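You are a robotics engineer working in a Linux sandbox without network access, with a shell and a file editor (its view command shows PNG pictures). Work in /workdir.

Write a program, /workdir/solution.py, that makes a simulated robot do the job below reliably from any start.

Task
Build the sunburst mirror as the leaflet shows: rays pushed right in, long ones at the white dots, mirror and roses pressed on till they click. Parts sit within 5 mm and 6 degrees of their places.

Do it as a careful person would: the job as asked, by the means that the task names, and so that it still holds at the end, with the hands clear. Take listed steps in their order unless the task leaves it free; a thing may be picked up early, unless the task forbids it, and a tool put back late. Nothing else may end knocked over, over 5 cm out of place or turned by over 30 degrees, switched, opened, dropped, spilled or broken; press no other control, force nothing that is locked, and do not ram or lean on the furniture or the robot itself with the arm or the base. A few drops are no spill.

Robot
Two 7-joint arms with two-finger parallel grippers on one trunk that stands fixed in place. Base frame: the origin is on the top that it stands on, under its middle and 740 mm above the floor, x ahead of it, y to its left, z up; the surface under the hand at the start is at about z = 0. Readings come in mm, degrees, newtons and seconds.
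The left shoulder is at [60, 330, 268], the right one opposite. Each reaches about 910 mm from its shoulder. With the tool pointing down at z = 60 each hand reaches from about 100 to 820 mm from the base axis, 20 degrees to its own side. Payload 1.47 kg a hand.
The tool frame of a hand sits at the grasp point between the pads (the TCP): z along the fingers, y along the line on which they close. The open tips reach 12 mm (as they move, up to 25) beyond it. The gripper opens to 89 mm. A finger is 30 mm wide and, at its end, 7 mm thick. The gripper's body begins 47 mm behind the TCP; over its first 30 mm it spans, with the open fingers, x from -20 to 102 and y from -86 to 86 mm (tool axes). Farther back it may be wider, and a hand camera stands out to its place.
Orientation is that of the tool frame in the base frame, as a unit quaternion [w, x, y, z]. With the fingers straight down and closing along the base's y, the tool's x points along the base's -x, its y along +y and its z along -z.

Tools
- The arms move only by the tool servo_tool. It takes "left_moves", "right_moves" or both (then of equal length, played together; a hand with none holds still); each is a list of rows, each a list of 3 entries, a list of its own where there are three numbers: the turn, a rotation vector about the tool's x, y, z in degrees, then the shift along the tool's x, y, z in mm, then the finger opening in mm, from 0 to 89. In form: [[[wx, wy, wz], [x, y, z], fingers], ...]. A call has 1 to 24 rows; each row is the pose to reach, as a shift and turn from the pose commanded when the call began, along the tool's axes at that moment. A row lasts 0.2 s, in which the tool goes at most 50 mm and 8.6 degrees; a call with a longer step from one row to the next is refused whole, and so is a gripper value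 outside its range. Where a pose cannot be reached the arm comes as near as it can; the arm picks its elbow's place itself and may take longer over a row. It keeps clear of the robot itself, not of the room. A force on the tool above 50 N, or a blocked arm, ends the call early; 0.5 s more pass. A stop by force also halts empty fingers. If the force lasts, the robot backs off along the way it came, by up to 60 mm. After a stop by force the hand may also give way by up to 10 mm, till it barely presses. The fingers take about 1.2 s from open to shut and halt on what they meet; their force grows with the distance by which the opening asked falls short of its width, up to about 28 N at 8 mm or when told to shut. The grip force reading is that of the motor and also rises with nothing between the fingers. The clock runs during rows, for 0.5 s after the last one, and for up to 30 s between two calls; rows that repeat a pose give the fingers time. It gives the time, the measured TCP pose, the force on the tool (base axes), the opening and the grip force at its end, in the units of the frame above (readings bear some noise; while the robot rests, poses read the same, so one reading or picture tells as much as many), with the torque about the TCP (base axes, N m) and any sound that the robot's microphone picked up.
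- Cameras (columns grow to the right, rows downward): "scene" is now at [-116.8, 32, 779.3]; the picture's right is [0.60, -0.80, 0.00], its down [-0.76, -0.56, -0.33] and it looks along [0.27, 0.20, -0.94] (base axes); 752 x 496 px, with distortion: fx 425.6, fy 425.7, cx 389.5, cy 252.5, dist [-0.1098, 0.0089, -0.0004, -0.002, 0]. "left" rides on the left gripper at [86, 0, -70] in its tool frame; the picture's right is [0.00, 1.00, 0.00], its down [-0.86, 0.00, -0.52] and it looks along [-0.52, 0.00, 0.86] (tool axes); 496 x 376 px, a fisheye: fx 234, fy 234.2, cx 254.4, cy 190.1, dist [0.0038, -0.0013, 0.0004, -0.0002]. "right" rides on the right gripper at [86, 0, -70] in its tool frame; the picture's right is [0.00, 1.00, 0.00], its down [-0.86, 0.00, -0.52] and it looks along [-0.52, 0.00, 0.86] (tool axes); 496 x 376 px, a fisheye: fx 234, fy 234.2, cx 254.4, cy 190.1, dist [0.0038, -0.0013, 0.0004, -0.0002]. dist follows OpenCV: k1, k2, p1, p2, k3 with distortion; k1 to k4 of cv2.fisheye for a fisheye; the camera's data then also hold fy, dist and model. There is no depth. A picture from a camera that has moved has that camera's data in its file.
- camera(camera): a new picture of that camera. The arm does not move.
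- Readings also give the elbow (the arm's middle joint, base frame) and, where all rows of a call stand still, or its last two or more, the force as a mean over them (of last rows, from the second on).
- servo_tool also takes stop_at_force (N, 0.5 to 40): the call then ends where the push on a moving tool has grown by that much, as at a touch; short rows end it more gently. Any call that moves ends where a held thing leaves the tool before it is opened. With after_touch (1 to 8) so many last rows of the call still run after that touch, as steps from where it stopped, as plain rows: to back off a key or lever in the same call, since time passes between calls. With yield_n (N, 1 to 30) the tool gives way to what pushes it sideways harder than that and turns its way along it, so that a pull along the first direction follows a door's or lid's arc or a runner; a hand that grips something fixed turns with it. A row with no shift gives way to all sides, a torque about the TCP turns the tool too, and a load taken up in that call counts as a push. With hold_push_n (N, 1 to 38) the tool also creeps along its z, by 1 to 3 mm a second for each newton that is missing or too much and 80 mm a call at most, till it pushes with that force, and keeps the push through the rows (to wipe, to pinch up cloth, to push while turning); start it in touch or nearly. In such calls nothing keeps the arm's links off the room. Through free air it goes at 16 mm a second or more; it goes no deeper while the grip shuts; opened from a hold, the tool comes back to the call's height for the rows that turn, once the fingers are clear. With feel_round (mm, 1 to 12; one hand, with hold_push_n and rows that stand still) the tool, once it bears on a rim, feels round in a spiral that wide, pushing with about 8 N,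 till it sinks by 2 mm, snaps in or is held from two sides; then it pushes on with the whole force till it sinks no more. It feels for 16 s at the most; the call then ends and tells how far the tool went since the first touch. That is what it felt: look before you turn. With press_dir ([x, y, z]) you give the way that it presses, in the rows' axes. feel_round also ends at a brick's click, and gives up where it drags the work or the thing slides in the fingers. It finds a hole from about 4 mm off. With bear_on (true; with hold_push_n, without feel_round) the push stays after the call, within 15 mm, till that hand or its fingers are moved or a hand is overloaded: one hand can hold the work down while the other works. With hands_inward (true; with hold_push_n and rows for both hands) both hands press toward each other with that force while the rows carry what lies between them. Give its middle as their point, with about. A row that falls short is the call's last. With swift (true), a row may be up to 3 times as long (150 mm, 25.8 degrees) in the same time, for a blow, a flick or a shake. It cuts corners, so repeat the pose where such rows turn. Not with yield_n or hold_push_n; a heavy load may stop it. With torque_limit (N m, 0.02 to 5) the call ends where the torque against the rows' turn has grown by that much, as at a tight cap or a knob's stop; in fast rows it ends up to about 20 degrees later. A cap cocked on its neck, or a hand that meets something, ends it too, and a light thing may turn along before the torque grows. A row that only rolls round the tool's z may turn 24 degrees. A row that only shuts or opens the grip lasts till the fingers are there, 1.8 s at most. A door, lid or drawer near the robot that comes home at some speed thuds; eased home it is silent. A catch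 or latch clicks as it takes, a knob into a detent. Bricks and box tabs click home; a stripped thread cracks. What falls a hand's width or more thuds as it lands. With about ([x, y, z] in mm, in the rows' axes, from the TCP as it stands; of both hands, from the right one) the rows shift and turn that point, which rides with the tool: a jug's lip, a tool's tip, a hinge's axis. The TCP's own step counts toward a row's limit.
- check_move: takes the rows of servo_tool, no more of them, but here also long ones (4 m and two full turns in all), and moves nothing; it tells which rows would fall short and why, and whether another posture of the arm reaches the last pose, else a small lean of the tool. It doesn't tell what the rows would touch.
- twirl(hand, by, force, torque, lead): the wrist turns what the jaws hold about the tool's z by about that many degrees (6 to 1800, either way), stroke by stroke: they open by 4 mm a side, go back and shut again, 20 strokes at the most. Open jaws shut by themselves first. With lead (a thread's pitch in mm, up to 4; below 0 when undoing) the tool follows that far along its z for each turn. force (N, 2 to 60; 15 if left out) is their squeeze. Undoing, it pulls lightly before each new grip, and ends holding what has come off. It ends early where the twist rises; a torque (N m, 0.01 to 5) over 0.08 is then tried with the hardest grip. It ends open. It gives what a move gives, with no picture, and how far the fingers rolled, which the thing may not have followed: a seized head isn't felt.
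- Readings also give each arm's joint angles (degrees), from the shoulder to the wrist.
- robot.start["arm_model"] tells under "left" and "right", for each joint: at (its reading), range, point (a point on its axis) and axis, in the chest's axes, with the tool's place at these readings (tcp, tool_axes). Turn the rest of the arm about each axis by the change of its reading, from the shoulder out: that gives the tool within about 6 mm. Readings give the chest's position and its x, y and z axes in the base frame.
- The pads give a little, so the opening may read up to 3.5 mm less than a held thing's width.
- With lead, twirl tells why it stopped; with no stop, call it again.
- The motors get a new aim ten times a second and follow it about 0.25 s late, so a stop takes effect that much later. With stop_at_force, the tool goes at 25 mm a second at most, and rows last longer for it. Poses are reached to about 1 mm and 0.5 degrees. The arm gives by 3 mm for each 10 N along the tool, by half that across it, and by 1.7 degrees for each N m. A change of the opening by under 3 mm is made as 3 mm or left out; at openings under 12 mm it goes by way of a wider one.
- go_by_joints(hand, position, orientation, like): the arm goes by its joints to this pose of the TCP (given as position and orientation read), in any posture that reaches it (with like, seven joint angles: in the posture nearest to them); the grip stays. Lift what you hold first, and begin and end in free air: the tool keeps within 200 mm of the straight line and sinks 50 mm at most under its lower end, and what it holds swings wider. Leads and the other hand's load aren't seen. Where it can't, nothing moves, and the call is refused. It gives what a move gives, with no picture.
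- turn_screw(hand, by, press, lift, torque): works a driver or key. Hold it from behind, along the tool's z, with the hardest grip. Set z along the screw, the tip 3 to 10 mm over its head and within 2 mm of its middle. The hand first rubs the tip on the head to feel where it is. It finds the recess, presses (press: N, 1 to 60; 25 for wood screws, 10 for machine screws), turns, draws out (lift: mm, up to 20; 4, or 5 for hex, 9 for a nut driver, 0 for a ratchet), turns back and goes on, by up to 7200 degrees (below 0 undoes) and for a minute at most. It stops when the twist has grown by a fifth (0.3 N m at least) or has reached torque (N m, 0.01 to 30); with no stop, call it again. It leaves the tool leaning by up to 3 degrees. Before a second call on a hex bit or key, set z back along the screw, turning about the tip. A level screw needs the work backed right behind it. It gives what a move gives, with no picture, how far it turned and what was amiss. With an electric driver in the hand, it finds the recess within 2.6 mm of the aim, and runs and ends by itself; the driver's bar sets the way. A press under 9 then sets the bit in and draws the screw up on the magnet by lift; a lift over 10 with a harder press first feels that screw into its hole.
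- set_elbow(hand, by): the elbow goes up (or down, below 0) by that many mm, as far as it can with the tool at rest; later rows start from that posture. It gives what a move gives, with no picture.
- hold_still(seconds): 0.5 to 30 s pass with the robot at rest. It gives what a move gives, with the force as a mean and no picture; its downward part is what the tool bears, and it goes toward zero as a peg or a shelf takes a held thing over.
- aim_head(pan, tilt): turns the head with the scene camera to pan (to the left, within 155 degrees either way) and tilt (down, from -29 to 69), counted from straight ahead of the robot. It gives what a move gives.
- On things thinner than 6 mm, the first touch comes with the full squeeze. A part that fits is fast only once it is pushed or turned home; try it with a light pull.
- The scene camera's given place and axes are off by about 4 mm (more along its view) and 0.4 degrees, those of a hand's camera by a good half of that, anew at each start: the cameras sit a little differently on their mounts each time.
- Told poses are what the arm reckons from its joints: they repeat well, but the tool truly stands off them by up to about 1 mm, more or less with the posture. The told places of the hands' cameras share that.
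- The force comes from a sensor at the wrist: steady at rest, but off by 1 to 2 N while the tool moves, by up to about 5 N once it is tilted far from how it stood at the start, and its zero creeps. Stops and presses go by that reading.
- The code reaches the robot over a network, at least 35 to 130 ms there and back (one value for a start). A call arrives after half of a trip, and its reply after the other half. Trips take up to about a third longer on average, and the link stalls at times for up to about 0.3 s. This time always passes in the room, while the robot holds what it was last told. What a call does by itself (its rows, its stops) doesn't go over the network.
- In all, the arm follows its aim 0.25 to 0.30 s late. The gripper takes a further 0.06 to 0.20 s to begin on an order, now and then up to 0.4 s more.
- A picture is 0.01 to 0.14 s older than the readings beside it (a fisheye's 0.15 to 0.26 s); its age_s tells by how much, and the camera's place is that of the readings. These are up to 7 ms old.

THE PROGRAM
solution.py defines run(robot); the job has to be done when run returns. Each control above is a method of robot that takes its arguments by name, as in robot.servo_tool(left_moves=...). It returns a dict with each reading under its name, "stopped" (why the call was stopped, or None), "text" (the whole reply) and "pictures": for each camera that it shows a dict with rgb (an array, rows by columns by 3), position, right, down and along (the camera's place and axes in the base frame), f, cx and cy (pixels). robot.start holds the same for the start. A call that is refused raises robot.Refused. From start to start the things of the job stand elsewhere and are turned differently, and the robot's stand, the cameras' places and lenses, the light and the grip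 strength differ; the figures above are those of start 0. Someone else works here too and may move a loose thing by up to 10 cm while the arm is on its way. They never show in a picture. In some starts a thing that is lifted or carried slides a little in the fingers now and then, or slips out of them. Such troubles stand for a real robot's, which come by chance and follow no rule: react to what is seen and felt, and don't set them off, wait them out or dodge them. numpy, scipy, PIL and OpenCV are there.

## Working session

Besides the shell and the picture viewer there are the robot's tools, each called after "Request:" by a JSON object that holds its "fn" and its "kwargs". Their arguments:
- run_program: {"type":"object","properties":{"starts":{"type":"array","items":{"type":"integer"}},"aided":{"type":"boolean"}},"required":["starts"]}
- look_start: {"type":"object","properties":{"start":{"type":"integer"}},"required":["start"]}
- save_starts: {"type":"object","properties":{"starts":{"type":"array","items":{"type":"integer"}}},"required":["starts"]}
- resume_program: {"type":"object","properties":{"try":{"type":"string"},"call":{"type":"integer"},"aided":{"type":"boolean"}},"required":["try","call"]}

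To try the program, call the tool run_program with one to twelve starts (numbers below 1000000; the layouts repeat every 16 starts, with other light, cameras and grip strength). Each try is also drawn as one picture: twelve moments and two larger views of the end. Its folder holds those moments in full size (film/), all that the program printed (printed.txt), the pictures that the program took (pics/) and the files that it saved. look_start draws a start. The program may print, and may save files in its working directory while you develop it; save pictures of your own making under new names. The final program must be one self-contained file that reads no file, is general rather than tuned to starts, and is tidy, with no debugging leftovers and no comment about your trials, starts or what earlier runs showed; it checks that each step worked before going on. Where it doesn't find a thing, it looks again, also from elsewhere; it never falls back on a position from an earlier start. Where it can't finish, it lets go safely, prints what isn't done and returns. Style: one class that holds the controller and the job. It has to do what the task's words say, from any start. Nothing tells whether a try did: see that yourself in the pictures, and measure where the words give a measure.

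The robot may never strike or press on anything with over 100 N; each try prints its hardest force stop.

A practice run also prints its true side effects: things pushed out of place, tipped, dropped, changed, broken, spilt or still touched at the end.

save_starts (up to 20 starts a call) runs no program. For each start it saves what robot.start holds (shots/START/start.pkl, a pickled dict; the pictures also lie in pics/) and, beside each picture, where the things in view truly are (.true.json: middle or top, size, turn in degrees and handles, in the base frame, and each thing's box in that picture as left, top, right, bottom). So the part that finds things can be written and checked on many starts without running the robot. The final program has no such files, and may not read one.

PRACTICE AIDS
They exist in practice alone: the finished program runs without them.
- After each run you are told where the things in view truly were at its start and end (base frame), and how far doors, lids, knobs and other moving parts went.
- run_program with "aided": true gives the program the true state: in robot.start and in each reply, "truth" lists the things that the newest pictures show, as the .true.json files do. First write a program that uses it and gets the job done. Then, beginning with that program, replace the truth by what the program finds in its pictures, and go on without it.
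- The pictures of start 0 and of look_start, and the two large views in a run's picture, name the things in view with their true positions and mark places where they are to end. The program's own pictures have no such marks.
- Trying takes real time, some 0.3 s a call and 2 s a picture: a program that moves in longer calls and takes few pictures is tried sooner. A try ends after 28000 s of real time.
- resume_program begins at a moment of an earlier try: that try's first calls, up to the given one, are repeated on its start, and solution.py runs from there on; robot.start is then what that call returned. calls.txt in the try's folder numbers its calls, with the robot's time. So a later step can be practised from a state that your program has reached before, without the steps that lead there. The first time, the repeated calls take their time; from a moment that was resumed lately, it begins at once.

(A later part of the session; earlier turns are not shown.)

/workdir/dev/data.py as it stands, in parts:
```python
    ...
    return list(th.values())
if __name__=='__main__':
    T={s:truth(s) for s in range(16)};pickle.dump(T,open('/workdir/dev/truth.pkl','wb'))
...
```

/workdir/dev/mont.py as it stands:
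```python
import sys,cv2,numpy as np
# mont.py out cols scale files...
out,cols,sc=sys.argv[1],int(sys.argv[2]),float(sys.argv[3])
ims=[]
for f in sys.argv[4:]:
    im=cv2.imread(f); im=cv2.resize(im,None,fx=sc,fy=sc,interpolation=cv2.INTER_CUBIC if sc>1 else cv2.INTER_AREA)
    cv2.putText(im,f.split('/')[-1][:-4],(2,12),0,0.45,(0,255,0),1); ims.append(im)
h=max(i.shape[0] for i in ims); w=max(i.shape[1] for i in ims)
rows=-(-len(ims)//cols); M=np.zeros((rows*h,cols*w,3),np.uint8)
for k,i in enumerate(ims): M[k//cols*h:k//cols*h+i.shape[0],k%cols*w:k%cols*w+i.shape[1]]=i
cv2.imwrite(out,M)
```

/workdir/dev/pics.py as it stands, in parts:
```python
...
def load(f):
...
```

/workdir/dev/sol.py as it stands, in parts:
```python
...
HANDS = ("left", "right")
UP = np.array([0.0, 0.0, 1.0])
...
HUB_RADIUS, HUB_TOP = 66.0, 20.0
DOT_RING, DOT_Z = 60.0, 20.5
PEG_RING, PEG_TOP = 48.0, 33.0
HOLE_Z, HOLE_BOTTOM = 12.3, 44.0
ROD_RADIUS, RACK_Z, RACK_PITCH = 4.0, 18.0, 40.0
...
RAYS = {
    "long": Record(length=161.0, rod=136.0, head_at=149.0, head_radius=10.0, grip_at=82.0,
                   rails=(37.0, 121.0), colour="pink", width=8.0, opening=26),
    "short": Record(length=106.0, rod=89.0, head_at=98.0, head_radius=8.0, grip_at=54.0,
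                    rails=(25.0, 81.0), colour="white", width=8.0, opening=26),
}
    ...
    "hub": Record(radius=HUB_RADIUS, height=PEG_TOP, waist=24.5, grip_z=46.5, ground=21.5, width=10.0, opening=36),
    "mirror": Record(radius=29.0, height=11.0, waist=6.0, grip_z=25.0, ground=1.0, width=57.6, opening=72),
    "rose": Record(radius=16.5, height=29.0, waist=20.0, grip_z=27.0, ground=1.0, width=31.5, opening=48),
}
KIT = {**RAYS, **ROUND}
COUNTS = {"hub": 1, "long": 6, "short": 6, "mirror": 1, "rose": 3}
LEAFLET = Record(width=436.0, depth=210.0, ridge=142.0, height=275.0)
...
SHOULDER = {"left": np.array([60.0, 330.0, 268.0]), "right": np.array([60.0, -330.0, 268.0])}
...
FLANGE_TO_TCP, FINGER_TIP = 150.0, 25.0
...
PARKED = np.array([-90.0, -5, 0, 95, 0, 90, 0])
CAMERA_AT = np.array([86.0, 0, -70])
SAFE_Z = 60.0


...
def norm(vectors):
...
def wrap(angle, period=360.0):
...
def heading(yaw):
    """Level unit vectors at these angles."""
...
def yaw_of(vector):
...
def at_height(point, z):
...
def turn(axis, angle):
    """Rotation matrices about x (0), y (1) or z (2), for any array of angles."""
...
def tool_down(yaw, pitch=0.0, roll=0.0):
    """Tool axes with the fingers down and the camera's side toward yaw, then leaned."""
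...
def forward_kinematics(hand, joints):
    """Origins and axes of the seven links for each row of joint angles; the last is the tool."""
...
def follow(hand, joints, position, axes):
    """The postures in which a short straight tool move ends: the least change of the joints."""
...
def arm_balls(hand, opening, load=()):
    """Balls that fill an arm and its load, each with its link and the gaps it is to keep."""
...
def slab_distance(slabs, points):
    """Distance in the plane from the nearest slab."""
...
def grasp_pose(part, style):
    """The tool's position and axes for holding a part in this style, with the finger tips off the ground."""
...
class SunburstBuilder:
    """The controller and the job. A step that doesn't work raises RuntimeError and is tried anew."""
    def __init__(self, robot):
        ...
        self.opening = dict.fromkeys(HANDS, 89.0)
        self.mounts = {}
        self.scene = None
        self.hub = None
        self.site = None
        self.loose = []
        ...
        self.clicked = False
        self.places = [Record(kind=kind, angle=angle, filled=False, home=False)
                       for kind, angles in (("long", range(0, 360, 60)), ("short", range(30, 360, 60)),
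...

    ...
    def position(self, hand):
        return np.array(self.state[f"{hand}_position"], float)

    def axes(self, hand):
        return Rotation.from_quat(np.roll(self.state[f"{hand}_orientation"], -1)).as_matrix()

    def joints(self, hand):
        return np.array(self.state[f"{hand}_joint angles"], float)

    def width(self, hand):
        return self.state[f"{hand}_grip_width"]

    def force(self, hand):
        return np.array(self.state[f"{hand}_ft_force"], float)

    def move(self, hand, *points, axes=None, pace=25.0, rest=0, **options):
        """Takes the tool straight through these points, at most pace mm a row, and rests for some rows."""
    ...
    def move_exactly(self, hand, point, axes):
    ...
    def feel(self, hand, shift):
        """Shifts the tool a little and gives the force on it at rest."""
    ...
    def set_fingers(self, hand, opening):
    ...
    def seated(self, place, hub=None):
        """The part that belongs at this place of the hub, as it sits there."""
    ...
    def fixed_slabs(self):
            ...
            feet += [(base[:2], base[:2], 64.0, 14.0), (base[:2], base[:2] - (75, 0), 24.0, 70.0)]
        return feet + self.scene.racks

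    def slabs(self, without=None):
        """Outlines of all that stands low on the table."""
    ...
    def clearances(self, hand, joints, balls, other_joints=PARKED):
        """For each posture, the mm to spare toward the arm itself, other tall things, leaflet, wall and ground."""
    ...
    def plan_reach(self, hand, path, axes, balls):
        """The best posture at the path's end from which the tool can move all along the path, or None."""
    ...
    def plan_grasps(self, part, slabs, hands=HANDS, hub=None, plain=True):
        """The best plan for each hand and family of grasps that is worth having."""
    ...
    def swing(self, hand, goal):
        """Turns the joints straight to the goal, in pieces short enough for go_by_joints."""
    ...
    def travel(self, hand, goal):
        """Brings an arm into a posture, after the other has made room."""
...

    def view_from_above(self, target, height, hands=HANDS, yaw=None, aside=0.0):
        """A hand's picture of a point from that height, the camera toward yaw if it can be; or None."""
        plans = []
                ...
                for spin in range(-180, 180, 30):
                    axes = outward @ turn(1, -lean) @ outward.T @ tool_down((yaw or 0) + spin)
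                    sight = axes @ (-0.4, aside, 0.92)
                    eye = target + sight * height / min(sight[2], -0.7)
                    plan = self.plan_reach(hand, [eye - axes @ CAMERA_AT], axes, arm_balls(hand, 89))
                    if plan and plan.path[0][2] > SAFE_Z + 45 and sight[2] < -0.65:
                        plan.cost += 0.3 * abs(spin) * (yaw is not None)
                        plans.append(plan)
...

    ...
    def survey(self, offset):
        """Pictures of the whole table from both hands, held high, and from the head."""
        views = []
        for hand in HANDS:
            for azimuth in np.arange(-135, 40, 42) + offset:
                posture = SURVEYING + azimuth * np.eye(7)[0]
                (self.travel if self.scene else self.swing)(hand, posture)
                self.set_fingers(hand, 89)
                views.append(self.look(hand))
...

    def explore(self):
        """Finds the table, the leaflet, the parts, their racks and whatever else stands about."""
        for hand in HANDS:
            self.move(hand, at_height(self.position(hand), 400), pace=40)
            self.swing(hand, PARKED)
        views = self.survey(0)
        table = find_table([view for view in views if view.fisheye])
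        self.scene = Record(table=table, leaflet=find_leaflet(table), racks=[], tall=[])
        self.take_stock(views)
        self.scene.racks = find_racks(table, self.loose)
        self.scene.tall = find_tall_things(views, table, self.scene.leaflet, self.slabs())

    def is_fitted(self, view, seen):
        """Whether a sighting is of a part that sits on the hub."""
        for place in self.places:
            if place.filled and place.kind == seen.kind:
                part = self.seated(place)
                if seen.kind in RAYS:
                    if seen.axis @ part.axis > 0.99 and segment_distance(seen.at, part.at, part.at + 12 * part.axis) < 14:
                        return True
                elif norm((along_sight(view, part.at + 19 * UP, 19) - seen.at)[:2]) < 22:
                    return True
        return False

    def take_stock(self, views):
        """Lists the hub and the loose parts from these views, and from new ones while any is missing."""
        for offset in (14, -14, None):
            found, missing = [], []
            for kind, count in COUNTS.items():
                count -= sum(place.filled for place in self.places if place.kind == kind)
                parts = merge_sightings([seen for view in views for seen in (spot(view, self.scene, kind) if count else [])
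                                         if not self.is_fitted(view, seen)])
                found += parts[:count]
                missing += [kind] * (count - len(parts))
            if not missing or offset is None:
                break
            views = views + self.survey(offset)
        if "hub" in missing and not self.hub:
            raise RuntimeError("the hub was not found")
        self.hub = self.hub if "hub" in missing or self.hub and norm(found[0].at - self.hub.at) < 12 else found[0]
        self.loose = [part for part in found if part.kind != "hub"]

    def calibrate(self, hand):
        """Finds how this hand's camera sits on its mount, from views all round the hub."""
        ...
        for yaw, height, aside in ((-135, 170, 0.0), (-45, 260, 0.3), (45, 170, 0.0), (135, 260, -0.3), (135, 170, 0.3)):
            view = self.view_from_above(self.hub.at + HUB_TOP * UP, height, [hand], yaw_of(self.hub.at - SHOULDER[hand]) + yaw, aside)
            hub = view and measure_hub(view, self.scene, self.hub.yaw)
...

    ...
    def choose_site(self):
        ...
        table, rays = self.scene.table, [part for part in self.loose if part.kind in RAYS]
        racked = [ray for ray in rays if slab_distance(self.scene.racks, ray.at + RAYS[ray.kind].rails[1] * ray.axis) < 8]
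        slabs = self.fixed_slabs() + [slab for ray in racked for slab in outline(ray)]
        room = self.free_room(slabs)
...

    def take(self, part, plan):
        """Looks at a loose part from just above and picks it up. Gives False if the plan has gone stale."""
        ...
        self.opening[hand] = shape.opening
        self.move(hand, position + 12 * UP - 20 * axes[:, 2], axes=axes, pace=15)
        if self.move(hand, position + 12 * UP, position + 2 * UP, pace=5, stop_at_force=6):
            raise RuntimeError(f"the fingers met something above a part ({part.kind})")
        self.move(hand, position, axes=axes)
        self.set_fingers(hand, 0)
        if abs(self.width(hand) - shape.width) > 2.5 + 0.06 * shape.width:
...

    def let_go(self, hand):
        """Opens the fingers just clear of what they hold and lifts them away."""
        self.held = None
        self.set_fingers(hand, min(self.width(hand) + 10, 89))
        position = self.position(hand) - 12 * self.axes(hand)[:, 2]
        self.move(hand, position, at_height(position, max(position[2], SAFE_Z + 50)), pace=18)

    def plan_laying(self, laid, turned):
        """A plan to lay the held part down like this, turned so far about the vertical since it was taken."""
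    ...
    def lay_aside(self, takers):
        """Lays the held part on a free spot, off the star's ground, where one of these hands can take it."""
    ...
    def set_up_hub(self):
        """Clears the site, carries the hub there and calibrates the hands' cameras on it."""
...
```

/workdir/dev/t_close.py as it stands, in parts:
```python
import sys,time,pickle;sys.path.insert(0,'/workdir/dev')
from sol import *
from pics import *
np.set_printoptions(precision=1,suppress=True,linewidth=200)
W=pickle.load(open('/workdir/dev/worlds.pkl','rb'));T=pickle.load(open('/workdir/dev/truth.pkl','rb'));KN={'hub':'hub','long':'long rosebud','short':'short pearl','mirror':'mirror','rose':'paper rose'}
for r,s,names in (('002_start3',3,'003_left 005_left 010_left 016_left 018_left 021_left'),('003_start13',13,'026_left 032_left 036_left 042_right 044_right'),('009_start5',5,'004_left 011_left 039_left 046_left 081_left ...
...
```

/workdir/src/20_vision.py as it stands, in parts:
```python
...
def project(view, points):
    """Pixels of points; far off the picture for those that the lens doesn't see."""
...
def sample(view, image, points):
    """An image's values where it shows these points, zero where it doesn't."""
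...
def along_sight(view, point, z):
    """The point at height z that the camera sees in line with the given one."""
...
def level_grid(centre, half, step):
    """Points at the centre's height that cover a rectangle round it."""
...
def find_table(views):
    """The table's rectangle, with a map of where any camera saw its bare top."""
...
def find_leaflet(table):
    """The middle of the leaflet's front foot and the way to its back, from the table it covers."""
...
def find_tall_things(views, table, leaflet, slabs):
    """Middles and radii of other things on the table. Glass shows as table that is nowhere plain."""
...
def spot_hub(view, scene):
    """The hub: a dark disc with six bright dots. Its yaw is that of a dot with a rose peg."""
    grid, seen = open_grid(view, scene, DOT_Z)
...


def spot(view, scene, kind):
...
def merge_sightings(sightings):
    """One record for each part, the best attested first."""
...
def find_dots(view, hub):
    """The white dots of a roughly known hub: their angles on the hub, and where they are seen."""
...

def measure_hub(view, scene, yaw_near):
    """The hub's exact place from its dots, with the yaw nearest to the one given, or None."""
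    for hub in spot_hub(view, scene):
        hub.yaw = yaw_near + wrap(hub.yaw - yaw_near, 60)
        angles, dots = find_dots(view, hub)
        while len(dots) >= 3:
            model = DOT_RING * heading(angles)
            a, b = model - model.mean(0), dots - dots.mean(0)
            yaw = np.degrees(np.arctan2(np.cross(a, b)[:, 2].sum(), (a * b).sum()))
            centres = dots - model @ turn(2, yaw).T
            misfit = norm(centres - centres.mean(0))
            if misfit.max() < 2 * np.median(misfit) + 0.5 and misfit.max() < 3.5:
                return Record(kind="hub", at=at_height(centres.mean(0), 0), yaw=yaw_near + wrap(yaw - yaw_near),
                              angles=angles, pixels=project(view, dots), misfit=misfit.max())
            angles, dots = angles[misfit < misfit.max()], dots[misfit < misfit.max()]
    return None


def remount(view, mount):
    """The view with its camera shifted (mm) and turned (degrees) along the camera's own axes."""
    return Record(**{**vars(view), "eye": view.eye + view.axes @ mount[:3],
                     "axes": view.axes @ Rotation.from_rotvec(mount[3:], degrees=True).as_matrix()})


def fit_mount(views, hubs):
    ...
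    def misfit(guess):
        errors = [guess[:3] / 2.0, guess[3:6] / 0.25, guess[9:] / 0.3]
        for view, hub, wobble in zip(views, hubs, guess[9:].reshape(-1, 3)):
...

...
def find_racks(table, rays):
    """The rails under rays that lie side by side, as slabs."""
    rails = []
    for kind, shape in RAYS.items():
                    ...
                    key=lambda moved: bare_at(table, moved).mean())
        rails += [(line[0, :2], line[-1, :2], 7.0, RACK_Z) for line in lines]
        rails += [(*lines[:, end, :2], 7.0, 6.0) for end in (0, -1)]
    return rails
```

View /tmp/m.png

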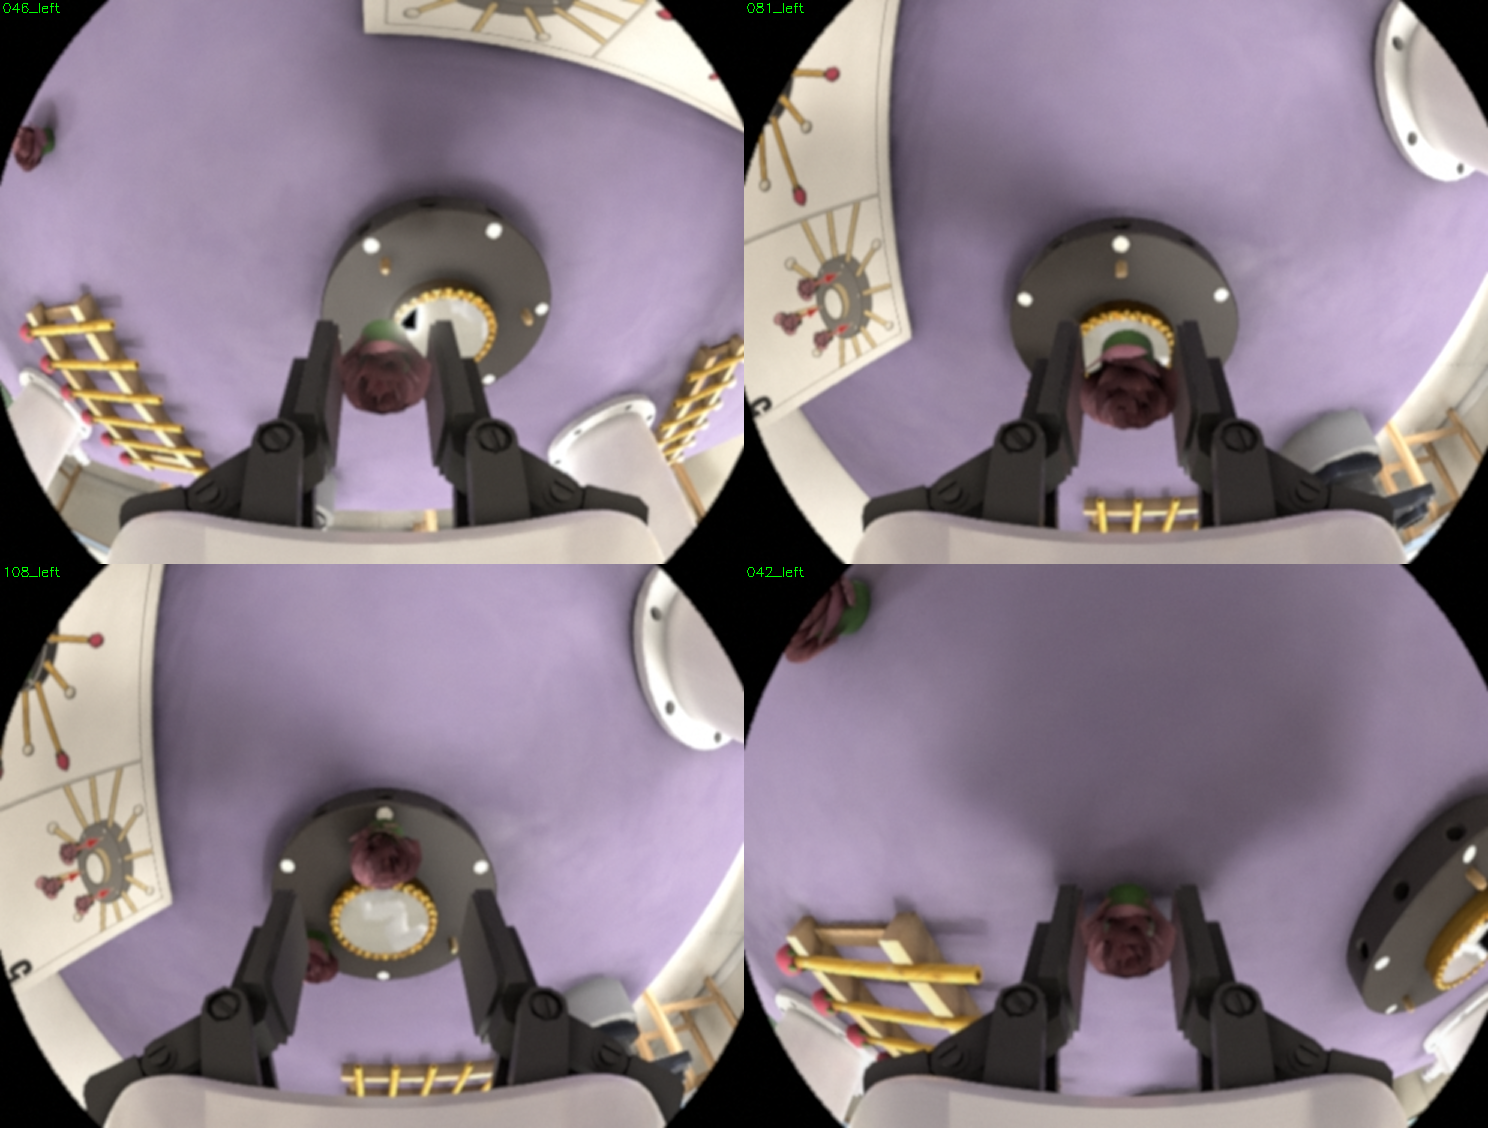

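```bash
cd /workdir && python - <<'E'
p='src/20_vision.py';s=open(p).read()
a=s.index('def measure_hub');b=s.index('def remount')
s=s[:a]+'''def measure_hub(view, scene, yaw_near):
    """The hub's exact place from its dots, or None. Its yaw is that of the rose peg nearest to the yaw given."""
    for hub in spot_hub(view, scene):
        angles, dots = find_dots(view, hub)
        while len(dots) >= 3:
            model = np.c_[np.ones(len(dots)), np.exp(1j * np.radians(angles))]
            centre, spoke = np.linalg.lstsq(model, dots @ (1, 1j, 0), rcond=None)[0]
            misfit = np.abs(model @ (centre, spoke) - dots @ (1, 1j, 0))
            if misfit.max() < min(2 * np.median(misfit) + 0.4, 2.0):
                at, yaw = np.array([centre.real, centre.imag, 0]), np.angle(spoke, deg=True)
                pegs = at + PEG_RING * heading(yaw + np.arange(0, 360, 60)) + (PEG_TOP - 3) * UP
                wood = sample(view, view.gold + view.rose, pegs[:, None, None] + level_grid(np.zeros(3), 5, 1.0))
                peg = yaw + 60 * np.median(wood.mean((1, 2)).reshape(3, 2), 0).argmax()
                peg = yaw_near + wrap(peg - yaw_near, 120)
                return Record(kind="hub", at=at, yaw=peg, angles=angles + yaw - peg, pixels=project(view, dots),
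                              scale=abs(spoke) / DOT_RING, misfit=misfit.max())
            angles, dots = angles[misfit < misfit.max()], dots[misfit < misfit.max()]
    return None


'''+s[b:]
s=s.replace('''"""The hub: a dark disc with six bright dots. Its yaw is that of a dot with a rose peg."""''','''"""The hub: a dark disc with six bright dots. Its yaw is that of a dot."""''')
s=s.replace("errors = [guess[:3] / 2.0, guess[3:6] / 0.25, guess[9:] / 0.3]","errors = [guess[:3] / (2.5, 2.5, 5), guess[3:6] / 0.3, guess[9:] / 0.3]")
s=s.replace('''    """The rails under rays that lie side by side, as slabs."""
    rails = []''','''    """For each kind of ray that lies side by side, the rails of its rack as slabs."""
    rails = {}''')
s=s.replace("rails += [(line[0","rails[kind] = [(line[0").replace("rails += [(*lines","rails[kind] += [(*lines")
s+='''

def in_clear_view(view, point):
    """Whether a hand's camera sees the point steeply from above, well clear of the fingers."""
    right, down, along = (point - view.eye) @ view.axes / norm(point - view.eye)
    return -0.9 < down / along < 0.12 and abs(right) < 0.6 and (view.eye - point)[2] > 0.82 * norm(view.eye - point)


def measure_gap(view, seat):
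    """How far the ray at this seat stands out; zero for a mirror or rose on its peg; None for no part."""
    if seat.kind == "rose":
        return 0.0 if sample(view, view.rose, level_grid(seat.at + 20 * UP, 9, 1.0)).mean() > 0.5 else None
    if seat.kind == "mirror":
        return 0.0 if sample(view, view.gold, seat.at + 9 * UP + 26.5 * heading(np.arange(360))).mean() > 0.4 else None
    ray = RAYS[seat.kind]
    lying = Record(kind=seat.kind, at=seat.at, axis=seat.axis + (ray.head_radius - HOLE_Z) / ray.head_at * UP)
    lying = centre_on_rod(view, lying, HUB_RADIUS - HOLE_BOTTOM + 10)
    return head_shift(view, lying) if lying and norm(lying.at - seat.at) < 4 else None
'''
open(p,'w').write(s)

p='src/30_class.py';s=open(p).read()
s=s.replace("filled=False, home=False)","filled=False, home=False, gap=0.0)")
s=s.replace("return feet + self.scene.racks","return sum(self.scene.racks.values(), feet)")
s=s.replace("racked = [ray for ray in rays if slab_distance(self.scene.racks, ray.at + RAYS[ray.kind].rails[1] * ray.axis) < 8]",
"""racked = [ray for ray in rays
                  if slab_distance(self.scene.racks.get(ray.kind, []), ray.at + RAYS[ray.kind].rails[1] * ray.axis) < 8]""")
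a=s.index('    def explore');b=s.index('    def calibrate')
s=s[:a]+'''    def explore(self):
        """Finds the table, the leaflet, the parts, their racks and whatever else stands about."""
        for hand in () if self.scene else HANDS:
            self.move(hand, at_height(self.position(hand), 400), pace=40)
            self.swing(hand, PARKED)
        views = self.survey(self.random.uniform(-14, 14) if self.scene else 0)
        table = find_table(views)
        self.scene = self.scene or Record(racks={}, tall=[])
        self.scene.table, self.scene.leaflet = table, find_leaflet(table)
        hubs = self.search(views, "hub", 1)
        if not hubs:
            raise RuntimeError("the hub was not found")
        if self.hub:
            hubs[0].yaw = self.hub.yaw + wrap(hubs[0].yaw - self.hub.yaw, 60)
        self.hub = hubs[0]
        if any(place.filled for place in self.places):
            self.inspect(self.places)
        self.loose = [part for kind in STAGES for part in self.search(
            views, kind, sum(place.kind == kind and not place.filled for place in self.places))]
        self.scene.racks.update(find_racks(table, self.loose))
        self.scene.tall = find_tall_things(views, table, self.scene.leaflet, self.slabs())

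    def search(self, views, kind, count):
        """So many loose parts of a kind. While any is missing, more views are added from elsewhere."""
        while True:
            parts = merge_sightings([seen for view in views[:count * len(views)] for seen in spot(view, self.scene, kind)
                                     if not any(self.is_fitted(view, seen, place) for place in self.places)])
            if len(parts) >= count or len(views) > 30:
                return parts[:count]
            views += self.survey(self.random.uniform(-21, 21))

    def is_fitted(self, view, seen, place):
        """Whether a sighting is of the part that sits at this place of the hub."""
        if not place.filled or place.kind != seen.kind:
            return False
        part = self.seated(place)
        if seen.kind in RAYS:
            return seen.axis @ part.axis > 0.98 and norm((seen.at - part.at - place.gap * part.axis)[:2]) < 24
        return norm((along_sight(view, part.at + 19 * UP, 19) - seen.at)[:2]) < 24

'''+s[b:]
s=s.replace('''        for hand in HANDS:
            if hand not in self.mounts:
                self.calibrate(hand)
        self.site = self.hub
''','''
    # ------------------------------------------------------------ fitting

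    def touch_down(self, hand, expected):
        """Lowers the tool till what it holds touches, and tells how far above the expected place that is."""
        free, height = self.feel(hand, 0 * UP), 3.5
        while height > -4.5:
            push = (self.feel(hand, expected + height * UP - self.position(hand)) - free)[2]
            if push > 0.7:
                return self.position(hand)[2] + GRIP_GIVE * push - expected[2]
            height -= 0.9
        return height

    def slide_in(self, hand, home):
        """Slides the gripped ray straight to where the tool has it home, rising if it bears on the hole."""
        free, start, rise = self.feel(hand, 0 * UP), self.position(hand), 0.0
        for point in np.linspace(start, home, int(norm(home - start) / 6) + 2)[1:]:
            push = (self.feel(hand, at_height(point, home[2] + rise) - self.position(hand)) - free)[2]
            rise += np.clip(push - 0.6, 0, 3) * GRIP_GIVE

    def insert_ray(self, place, hand, axes):
        """Feels for the hub's top with the held ray's tip, which gives the hole's height, and pushes it in."""
        seat = self.seated(place)
        home, depth = seat.at - axes @ self.held.at, HUB_RADIUS - HOLE_BOTTOM
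        beside_dot = 12 * np.cross(UP, seat.axis) * (place.kind == "long")
        on_top = home + (depth - 7) * seat.axis + beside_dot + (HUB_TOP + ROD_RADIUS - HOLE_Z) * UP
        self.move(hand, on_top + 55 * UP, on_top + 12 * UP, axes=axes, pace=16)
        error = self.touch_down(hand, on_top)
        if abs(error) > 3.5:
            return False
        home, on_top = home + (error - 0.1) * UP, on_top + (error + 4) * UP
        mouth = home + (depth + 3) * seat.axis
        self.move(hand, on_top, on_top, at_height(mouth + 3 * seat.axis, on_top[2]), pace=6)
        self.move_exactly(hand, mouth, axes)
        place.filled, self.held = True, None
        self.slide_in(hand, home - OVERSHOOT * seat.axis)
        return True

    def press(self, hand, lowest, hardest):
        """Presses down till a click, a height or a force, giving way sideways so that the hub stays put."""
        free, force, self.clicked = self.feel(hand, 0 * UP), np.zeros(3), False
        for _ in range(45):
            if self.clicked or self.position(hand)[2] < lowest or force[2] > hardest(self.position(hand)[2]):
                break
            force = self.feel(hand, at_height(ARM_GIVE * force * (force[2] > 1.5), -2.0)) - free
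        return self.clicked

    def press_on(self, place, hand, axes):
        """Sets the held mirror or rose on its peg and presses it down."""
        home = self.seated(place).at - axes @ self.held.at
        self.move(hand, home + 55 * UP, home + 25 * UP, axes=axes, pace=16)
        self.move_exactly(hand, home + 15 * UP, axes)
        place.home = self.press(hand, home[2] - 3, lambda z: 30 if z < home[2] + 5 else 6)
        place.filled = place.home or self.position(hand)[2] < home[2] + 5
        self.ease_off(hand)
        return place.filled

    def ease_off(self, hand):
        """Takes the force off the tool without moving what it bears on."""
        for _ in range(5):
            if self.force(hand)[2] > 2.5:
                self.feel(hand, self.force(hand) * (ARM_GIVE, ARM_GIVE, 0.4))

    def fit(self, place):
        """Fetches a part for this place of the hub and fits it, or lays it down if it sits badly in the fingers."""
        parts = [part for part in self.loose if part.kind == place.kind]
        if not parts:
            raise RuntimeError(f"a part ({place.kind}) was not found")
        goal = self.fetch(parts, self.plan_grasps(self.seated(place), self.slabs(without=self.hub), hub=self.hub))
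        self.travel(goal.hand, goal.joints)
        view = self.look(goal.hand)
        if self.see_hub(view) > 12:
            raise RuntimeError("the hub has moved")
        axes = grasp_pose(self.seated(place), goal.style)[1]
        if self.sits_well(view) and (self.insert_ray if place.kind in RAYS else self.press_on)(place, goal.hand, axes):
            self.let_go(goal.hand)
            self.inspect([place])
        else:
            self.rise(goal.hand)
            self.lay_aside([goal.hand])

    def sits_well(self, view):
        """Whether the held part still lies in the fingers as it was taken."""
        return True

    def push_home(self, place):
        """Pushes a ray that stands out right in, or presses from above on a part that hasn't clicked."""
        part = self.seated(place)
        if place.kind in RAYS:
            part.at = part.at + place.gap * part.axis
        plans = self.plan_grasps(part, self.slabs(without=place) if place.kind in RAYS else [], tuple(self.mounts) or HANDS)
        if not plans:
            raise RuntimeError(f"the place for a part ({place.kind}) is out of reach")
        plan = min(plans.values(), key=lambda plan: plan.cost)
        hand, shape = plan.hand, KIT[place.kind]
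        self.set_fingers(hand, shape.opening if place.kind in RAYS else shape.pressing)
        self.travel(hand, plan.joints)
        if place.kind in RAYS:
            self.reach_down(hand, plan.path[0], plan.axes)
            self.set_fingers(hand, 0)
            self.slide_in(hand, self.position(hand) - (place.gap + OVERSHOOT) * part.axis + 0.3 * UP)
        else:
            top = part.at + (shape.height + FINGER_TIP) * UP
            self.move_exactly(hand, top + 12 * UP, plan.axes)
            place.home = self.press(hand, top[2] - 6, lambda z: shape.hardest) or self.position(hand)[2] < top[2] + 1
            self.ease_off(hand)
        self.let_go(hand)
        self.inspect([place])

    def inspect(self, places):
        """Looks from above at these places of the hub: which hold a part, and is each ray right in?"""
        while places:
            first = places[0]
            yaw, out = self.hub.yaw + first.angle, {"long": 70, "short": 50}.get(first.kind, 0)
            view = self.view_from_above(self.hub.at + out * heading(yaw), 300, tuple(self.mounts) or HANDS, yaw, (-0.2, 0, 0.98))
            if not view:
                raise RuntimeError("the hub can't be looked at")
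            self.see_hub(view)
            for place in self.places:
                seat = self.seated(place)
                far_end = seat.at + RAYS[place.kind].length * seat.axis if place.kind in RAYS else seat.at
                if place is first or in_clear_view(view, far_end):
                    gap = measure_gap(view, seat)
                    place.filled = gap is not None and -4 < gap < HUB_RADIUS - HOLE_BOTTOM - 1
                    place.gap = gap if place.filled else 0.0
                    place.home = place.filled and (gap < MOST_GAP if place.kind in RAYS else place.home)
                    places = [other for other in places if other is not place]

    # ------------------------------------------------------------ the job

    def free_hands(self):
        """Brings both hands up, with whatever they hold laid down."""
        for hand in HANDS:
            if self.held and self.held.hand == hand:
                self.rise(hand)
                self.lay_aside(HANDS)
            elif self.position(hand)[2] < SAFE_Z + 25:
                self.let_go(hand)

    def work(self):
        """Does the next step of the job. Gives False when none is left."""
        todo = [place for place in self.places if not place.home]
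        stage = todo[0].kind if todo else "done"
        if not any(place.filled for place in self.places) and not (self.site and norm(self.hub.at - self.site.at) < 8):
            self.set_up_hub()
        elif self.uncalibrated:
            self.calibrate(self.uncalibrated[0])
            self.uncalibrated = [hand for hand in self.uncalibrated[1:] if hand not in self.mounts]
        elif stage not in self.stages_begun:
            self.inspect([place for place in self.places if place.filled])
            if sum(not place.home for place in self.places) == len(todo):
                self.stages_begun.append(stage)
        elif not todo:
            return False
        else:
            (self.push_home if todo[0].filled else self.fit)(todo[0])
        return True

    def build(self):
        """Works till the job is done or stops getting on; after any trouble the table is surveyed anew."""
        troubled, most_home, patience = True, 0, PATIENCE
        while patience:
            try:
                if troubled:
                    self.free_hands()
                    self.explore()
                    troubled = False
                if not self.work():
                    break
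            except RuntimeError as trouble:
                print(f"Looking again: {trouble}.")
                troubled = True
            home = sum(place.home for place in self.places)
            most_home, patience = max(home, most_home), PATIENCE if home > most_home else patience - 1
        self.finish()

    def finish(self):
        """Lets go, takes the hands away and says what is left undone."""
        try:
            if self.held:
                hand = self.held.hand
                self.move(hand, at_height(self.position(hand), FINGER_TIP), pace=5, stop_at_force=5)
                self.let_go(hand)
            self.free_hands()
            self.travel("left", PARKED)
        except RuntimeError as trouble:
            print(f"The arms are not parked: {trouble}.")
        undone = [f"{place.kind} at {place.angle} degrees" for place in self.places if not place.home]
        print(f"Not fitted: {', '.join(undone)}." if undone else "The sunburst mirror is built.")


def run(robot):
    SunburstBuilder(robot).build()
''')
s=s.replace("        self.mounts = {}\n","        self.mounts = {}\n        self.uncalibrated = list(HANDS)\n        self.stages_begun = [STAGES[0]]\n")
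s=s.replace('''        for hand in HANDS:
            if hand not in self.mounts and norm((self.hub.at - SHOULDER[hand])[:2]) < 620:
                self.calibrate(hand)
''','''        for hand in self.uncalibrated:
            if norm((self.hub.at - SHOULDER[hand])[:2]) < 620:
                self.calibrate(hand)
        self.uncalibrated = [hand for hand in HANDS if hand not in self.mounts]
''')
s=s.replace('''        self.move(hand, position + 12 * UP - 20 * axes[:, 2], axes=axes, pace=15)
        if self.move(hand, position + 12 * UP, position + 2 * UP, pace=5, stop_at_force=6):
            raise RuntimeError(f"the fingers met something above a part ({part.kind})")
        self.move(hand, position, axes=axes)
''','''        self.reach_down(hand, position, axes)
''')
s=s.replace('''    def take(self, part, plan):''','''    def reach_down(self, hand, position, axes):
        """Lowers the open fingers to a grasp, feeling for anything in their way."""
        self.move(hand, position + 12 * UP - 20 * axes[:, 2], axes=axes, pace=15)
        if self.move(hand, position + 12 * UP, position + 2 * UP, pace=5, stop_at_force=6):
            raise RuntimeError("the fingers met something on their way down")
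        self.move(hand, position, axes=axes)

    def take(self, part, plan):''')
s=s.replace('''        self.set_fingers(hand, min(self.width(hand) + 10, 89))
        position''','''        self.set_fingers(hand, min(self.width(hand) + 10, 89))
        self.rise(hand)

    def rise(self, hand):
        position''')
s=s.replace("hands=HANDS, yaw=None, aside=0.0):","hands, yaw, sight):")
s=s.replace('''"""A hand's picture of a point from that height, the camera toward yaw if it can be; or None."""''','''"""A hand's picture from that height, with the target along sight in the tool's axes; or None."""''')
s=s.replace('''                    axes = outward @ turn(1, -lean) @ outward.T @ tool_down((yaw or 0) + spin)
                    sight = axes @ (-0.4, aside, 0.92)
                    eye = target + sight * height / min(sight[2], -0.7)
                    plan = self.plan_reach(hand, [eye - axes @ CAMERA_AT], axes, arm_balls(hand, 89))
                    if plan and plan.path[0][2] > SAFE_Z + 45 and sight[2] < -0.65:
                        plan.cost += 0.3 * abs(spin) * (yaw is not None)''','''                    axes = outward @ turn(1, -lean) @ outward.T @ tool_down(yaw + spin)
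                    eye = target + axes @ sight * height / min(axes[2] @ sight, -0.7)
                    plan = self.plan_reach(hand, [eye - axes @ CAMERA_AT], axes, arm_balls(hand, 89))
                    if plan and plan.path[0][2] > SAFE_Z + 45 and axes[2] @ sight < -0.65:
                        plan.cost += 0.3 * abs(spin)''')
s=s.replace("yaw_of(self.hub.at - SHOULDER[hand]) + yaw, aside)","yaw_of(self.hub.at - SHOULDER[hand]) + yaw, (-0.4, aside, 0.92))")
open(p,'w').write(s)
p='src/00_head.py';s=open(p).read()
s=s.replace('COUNTS = {"hub": 1, "long": 6, "short": 6, "mirror": 1, "rose": 3}','STAGES = ("long", "short", "mirror", "rose")')
s=s.replace("width=57.6, opening=72)","width=57.6, opening=72,\n                     pressing=44, hardest=38)").replace("width=31.5, opening=48)","width=31.5, opening=48,\n                   pressing=0, hardest=28)")
s=s.replace("SAFE_Z = 60.0\n","""ARM_GIVE, GRIP_GIVE = 0.25, 0.3  # mm for each newton: the arm sideways, a held ray at its tip

# The way of working.
SAFE_Z = 60.0  # all that lies on the table is lower
OVERSHOOT = 0.4  # a ray is pushed this much past the bottom of its hole
MOST_GAP = 2.2  # a ray that stands out farther is pushed again
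PATIENCE = 14  # steps in a row that may pass without another part getting home
""")
open(p,'w').write(s)
E
sed -i 's/^from sol import \*/from sol import *\nCOUNTS = {"hub": 1, "long": 6, "short": 6, "mirror": 1, "rose": 3}/' dev/t_survey.py dev/t_close.py
cat > dev/mock.py <<'E'
"""Offline run of the planning with perfect kinematics and no vision."""
import sys,time,pickle,copy,collections;sys.path.insert(0,'/workdir/dev')
from sol import *
np.set_printoptions(precision=0,suppress=True,linewidth=200)
W=pickle.load(open('/workdir/dev/worlds.pkl','rb'))
class Rob:
    class Refused(Exception):pass
    def __init__(s): s.q={h:PARKED.copy() for h in HANDS};s.g={h:89 for h in HANDS};s.n=0;s.b=None;s.worst=np.full(6,999.);s.top=0;s.start=s.rep()
    def rep(s):
        d=dict(text='',stopped=None);s.n+=1
        for h in HANDS:
            o,f=forward_kinematics(h,s.q[h]);d[h+'_position']=o[0,-1];d[h+'_orientation']=np.roll(Rotation.from_matrix(f[0,-1]).as_quat(),1);d[h+'_joint angles']=s.q[h].copy()
            d[h+'_grip_width']=s.g[h] if s.g[h] else KIT[s.b.kind].width;d[h+'_ft_force']=np.zeros(3)
            if s.b and s.b.held and s.b.held.hand==h: s.top=max(s.top,o[0,-1,2])
        return d
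    def go_by_joints(s,hand,position,orientation,like): s.q[hand]=np.array(like);return s.rep()
    def servo_tool(s,**k):
        h='left' if 'left_moves' in k else 'right';rows=k[h+'_moves'];assert len(rows)<=24
        o,f=forward_kinematics(h,s.q[h]);o,f=o[0,-1],f[0,-1];last=np.zeros(3)
        for w,x,g in rows:
            assert norm(np.array(x)-last)<=50;last=np.array(x)
            s.q[h]=follow(h,s.q[h][None],o+f@x,f@Rotation.from_rotvec(w,degrees=True).as_matrix())[0];s.g[h]=g
        s.worst=np.minimum(s.worst,s.b.clearances(h,s.q[h][None],arm_balls(h,max(g,10)))[0])
        return s.rep()
class M(SunburstBuilder):
    kind='hub'
    def explore(b):
        if b.scene: b.cnt['trouble']+=1;return
        t,l,ta,p=copy.deepcopy(W[b.s]);b.hub=p[0];b.loose=p[1:];b.scene=Record(table=t,leaflet=l,tall=ta,racks=find_racks(t,b.loose))
        for x in b.loose:
            if x.kind in RAYS:x.at[2]=18
        b.first=b.slabs()
    def look(b,c): return None
    def see_hub(b,v): return 0
    def see_part(b,v,p): b.kind=p.kind;return 0
    def sits_well(b,v): return True
    def calibrate(b,h): b.mounts[h]=0
    def inspect(b,places):
        for p in places: p.home=p.filled
    def touch_down(b,h,e): return 0
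    def pass_on(b,p,t): b.cnt['pass_'+p.kind]+=1;return super().pass_on(p,t)
    def choose_site(b):
        t=time.time();r=super().choose_site();b.ts=time.time()-t;return r
    def fetch(b,parts,goals):
        g=super().fetch(parts,goals);b.log.append(f"{g.hand[0]}{g.cost:.0f}");return g
def draw(b):
    t=b.scene.table;S=0.42;im=np.full((int(800*S),int(1500*S),3),255,np.uint8)
    P=lambda p:(int((750-(p[1]-t.centre[1]))*S),int((400-(p[0]-t.centre[0]))*S))
    cv2.rectangle(im,P(t.centre[:2]-t.half),P(t.centre[:2]+t.half),(240,215,225),-1);l=b.scene.leaflet
    cv2.fillPoly(im,[np.array([P(l.foot+turn(2,l.yaw)@(x,y,0)) for x,y in((0,-218),(0,218),(210,218),(210,-218))])],(200,200,200))
    for c,r in b.scene.tall: cv2.circle(im,P(c),int(r*S),(255,160,0),2)
    for sl,col in((b.first,(170,170,170)),(b.slabs(),(0,0,200)),(b.fixed_slabs(),(0,0,0))):
        for a,e,r,_ in sl: cv2.line(im,P(a),P(e),col,max(1,int(2*r*S)))
    cv2.putText(im,str(b.s),(5,25),0,0.9,(0,120,0),2);return im
if __name__=='__main__':
  for s in map(int,sys.argv[1:] or range(16)):
    r=Rob();b=M(r);r.b=b;b.s=s;b.cnt=collections.Counter();b.log=[];b.ts=0;t=time.time()
    import sol;sol.PATIENCE=4
    b.build()
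    print(s,b.site and (b.site.at[:2],b.site.yaw,round(b.site.cost)),dict(b.cnt),' '.join(b.log),'calls',r.n,'worst',r.worst,'top',round(r.top),'t',round(b.ts),round(time.time()-t),flush=True)
    cv2.imwrite(f'/tmp/w{s}.png',draw(b))
E
dev/build.sh; python dev/mock.py 0 3
```

```text
The sunburst mirror is built.
0 (array([348., 708.]), 5, 85) {'pass_long': 1, 'pass_rose': 1} l2 l3 l7 l3 l4 l14 l13 l5 l14 l13 l10 l10 l2 l5 l2 l6 l4 calls 413 worst [ 9.  9. 46. 52. 67.  7.] top 371 t 3 48
The sunburst mirror is built.
3 (array([ 180., -764.]), 25, 185) {} r4 r2 r7 r11 r3 r13 r7 r7 r13 r6 r3 r7 r2 r4 r2 r4 r4 calls 385 worst [ 23.  13.  51. 226.  90.  -7.] top 187 t 6 42
```

```bash
cd /workdir && export OMP_NUM_THREADS=1 OPENBLAS_NUM_THREADS=1 && (python dev/mock.py 1 2 4 5 6 7 8 > /tmp/a.txt 2>&1 & python dev/mock.py 9 10 11 12 13 14 15 > /tmp/b.txt 2>&1; wait); cat /tmp/a.txt /tmp/b.txt | grep -v "is built" | cut -c1-260; python dev/mont.py /tmp/m.png 3 1 /tmp/w{0,1,2,3,4,5,6,7,8,9,10,11,12,13,14,15}.png
```

```text
Looking again: the right arm has no clear way.
Looking again: the right arm has no clear way.
Looking again: the right arm has no clear way.
Looking again: the right arm has no clear way.
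Not fitted: rose at 120 degrees, rose at 240 degrees.
1 (array([ -52., -820.]), 5, 85) {'pass_rose': 4, 'trouble': 3} r4 r4 r4 r3 r11 r9 r2 r3 r2 r3 r12 r4 r3 r4 r4 calls 326 worst [32.  8. 53. 48. 75. -1.] top 317 t 3 85
2 (array([356., 340.]), 25, 399) {'pass_long': 1, 'pass_short': 3, 'pass_mirror': 1} l14 l8 l30 r31 r4 r17 l29 l17 l48 r7 r10 r33 l10 l13 l12 l22 l12 calls 468 worst [24.  4. 41.  9. 58.  6.] top 214 t 8 31
Looking again: the left arm fell short.
Looking again: the left arm fell short.
Looking again: the left arm fell short.
Looking again: the left arm fell short.
Not fitted: long at 240 degrees, long at 300 degrees, short at 30 degrees, short at 90 degrees, short at 150 degrees, short at 210 degrees, short at 270 degrees, short at 330 degrees, mirror at 0 degrees, rose at 0 degrees, rose at 120 degrees, rose at 240 deg
4 (array([196., 916.]), 0, 331) {'trouble': 3} l2 l7 l6 l6 l2 l33 l35 l36 l35 calls 195 worst [  58.   45.   76.  138.    1. -358.] top 364 t 8 34
5 (array([ 148., -724.]), 10, 134) {'pass_short': 5} r4 r7 r11 r5 r15 r13 r6 r10 r10 r5 r15 r7 r6 r6 r3 r5 r6 calls 469 worst [  6.  12.  31. 148.  68.   3.] top 325 t 3 47
6 (array([300., 284.]), 10, 588) {'pass_mirror': 1} l26 r45 r4 r3 r22 l20 l45 l33 l16 l14 l12 l22 l80 r8 r32 r6 l24 calls 391 worst [  6.   2.  22.  71.  58. -29.] top 305 t 4 25
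Looking again: a part (short) is out of reach.
Looking again: a part (short) is out of reach.
Looking again: a part (short) is out of reach.
Looking again: a part (short) is out of reach.
Not fitted: short at 90 degrees, short at 150 degrees, short at 210 degrees, short at 270 degrees, short at 330 degrees, mirror at 0 degrees, rose at 0 degrees, rose at 120 degrees, rose at 240 degrees.
7 (array([  -4., -788.]), 30, 130) {'pass_short': 4, 'trouble': 3} r4 r3 r12 r5 r3 r14 r4 r6 calls 159 worst [ 38. 111.  94.  53. 101.  10.] top 160 t 3 6
Looking again: a part (mirror) is out of reach.
Looking again: a part (mirror) is out of reach.
Looking again: a part (mirror) is out of reach.
Not fitted: mirror at 0 degrees, rose at 0 degrees, rose at 120 degrees, rose at 240 degrees.
8 (array([212., 884.]), 0, 252) {'pass_mirror': 3, 'trouble': 2} l2 l2 l2 l2 l2 l50 l9 l3 l2 l2 l3 l14 l4 calls 266 worst [ 62.  34.  67. 128.  58.   3.] top 236 t 5 19
9 (array([ 164., -772.]), 30, 148) {'pass_long': 1, 'pass_short': 2} r4 r3 r8 r10 r3 r13 r7 r8 r12 r5 r3 r7 r3 r4 r2 r4 r4 calls 422 worst [21.  3. 36. 53. 68.  2.] top 204 t 3 46
10 (array([396., 348.]), 25, 372) {'pass_short': 3, 'pass_mirror': 1, 'pass_rose': 1} l8 l26 r19 r23 l14 l19 l7 r38 r24 r9 l17 l10 l9 l7 l13 l7 l9 calls 475 worst [17.  7. 25. 21. 75.  7.] top 191 t 8 26
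11 (array([ -60., -820.]), 0, 93) {'pass_rose': 2} r3 r5 r4 r5 r10 r9 r2 r3 r2 r3 r13 r4 r2 r4 r4 r3 r4 calls 405 worst [ 7. 14. 49. 35. 67.  2.] top 316 t 3 19
12 (array([  84., -764.]), 40, 184) {'pass_rose': 1} r4 r3 r3 r14 r11 r5 r15 r7 r7 r10 r3 r8 r6 r5 r2 r4 r4 calls 396 worst [ 22.  17.   8. 160.  67.   7.] top 218 t 3 37
13 (array([292., 188.]), 50, 359) {} r4 r3 l16 l37 r23 r4 r3 l15 l20 l63 l34 l12 l12 l14 r7 r6 l21 calls 377 worst [11.  1. 39. 64. 58. 13.] top 190 t 8 18
Looking again: a part (mirror) is out of reach.
Looking again: a part (mirror) is out of reach.
Looking again: a part (mirror) is out of reach.
Not fitted: mirror at 0 degrees, rose at 0 degrees, rose at 120 degrees, rose at 240 degrees.
14 (array([196., 796.]), 10, 116) {'pass_mirror': 3, 'trouble': 2} l2 l2 l2 l11 l10 l3 l7 l3 l4 l11 l3 l3 l4 calls 264 worst [50. 32. 81. 59. 75. 14.] top 191 t 2 11
15 (array([ 132., -860.]), 5, 193) {} r3 r1 r2 r2 r5 r11 r4 r3 r2 r2 r13 r10 r2 r8 r4 r6 r4 calls 391 worst [  7.  17.  35. 215.  75.   5.] top 374 t 2 46
```

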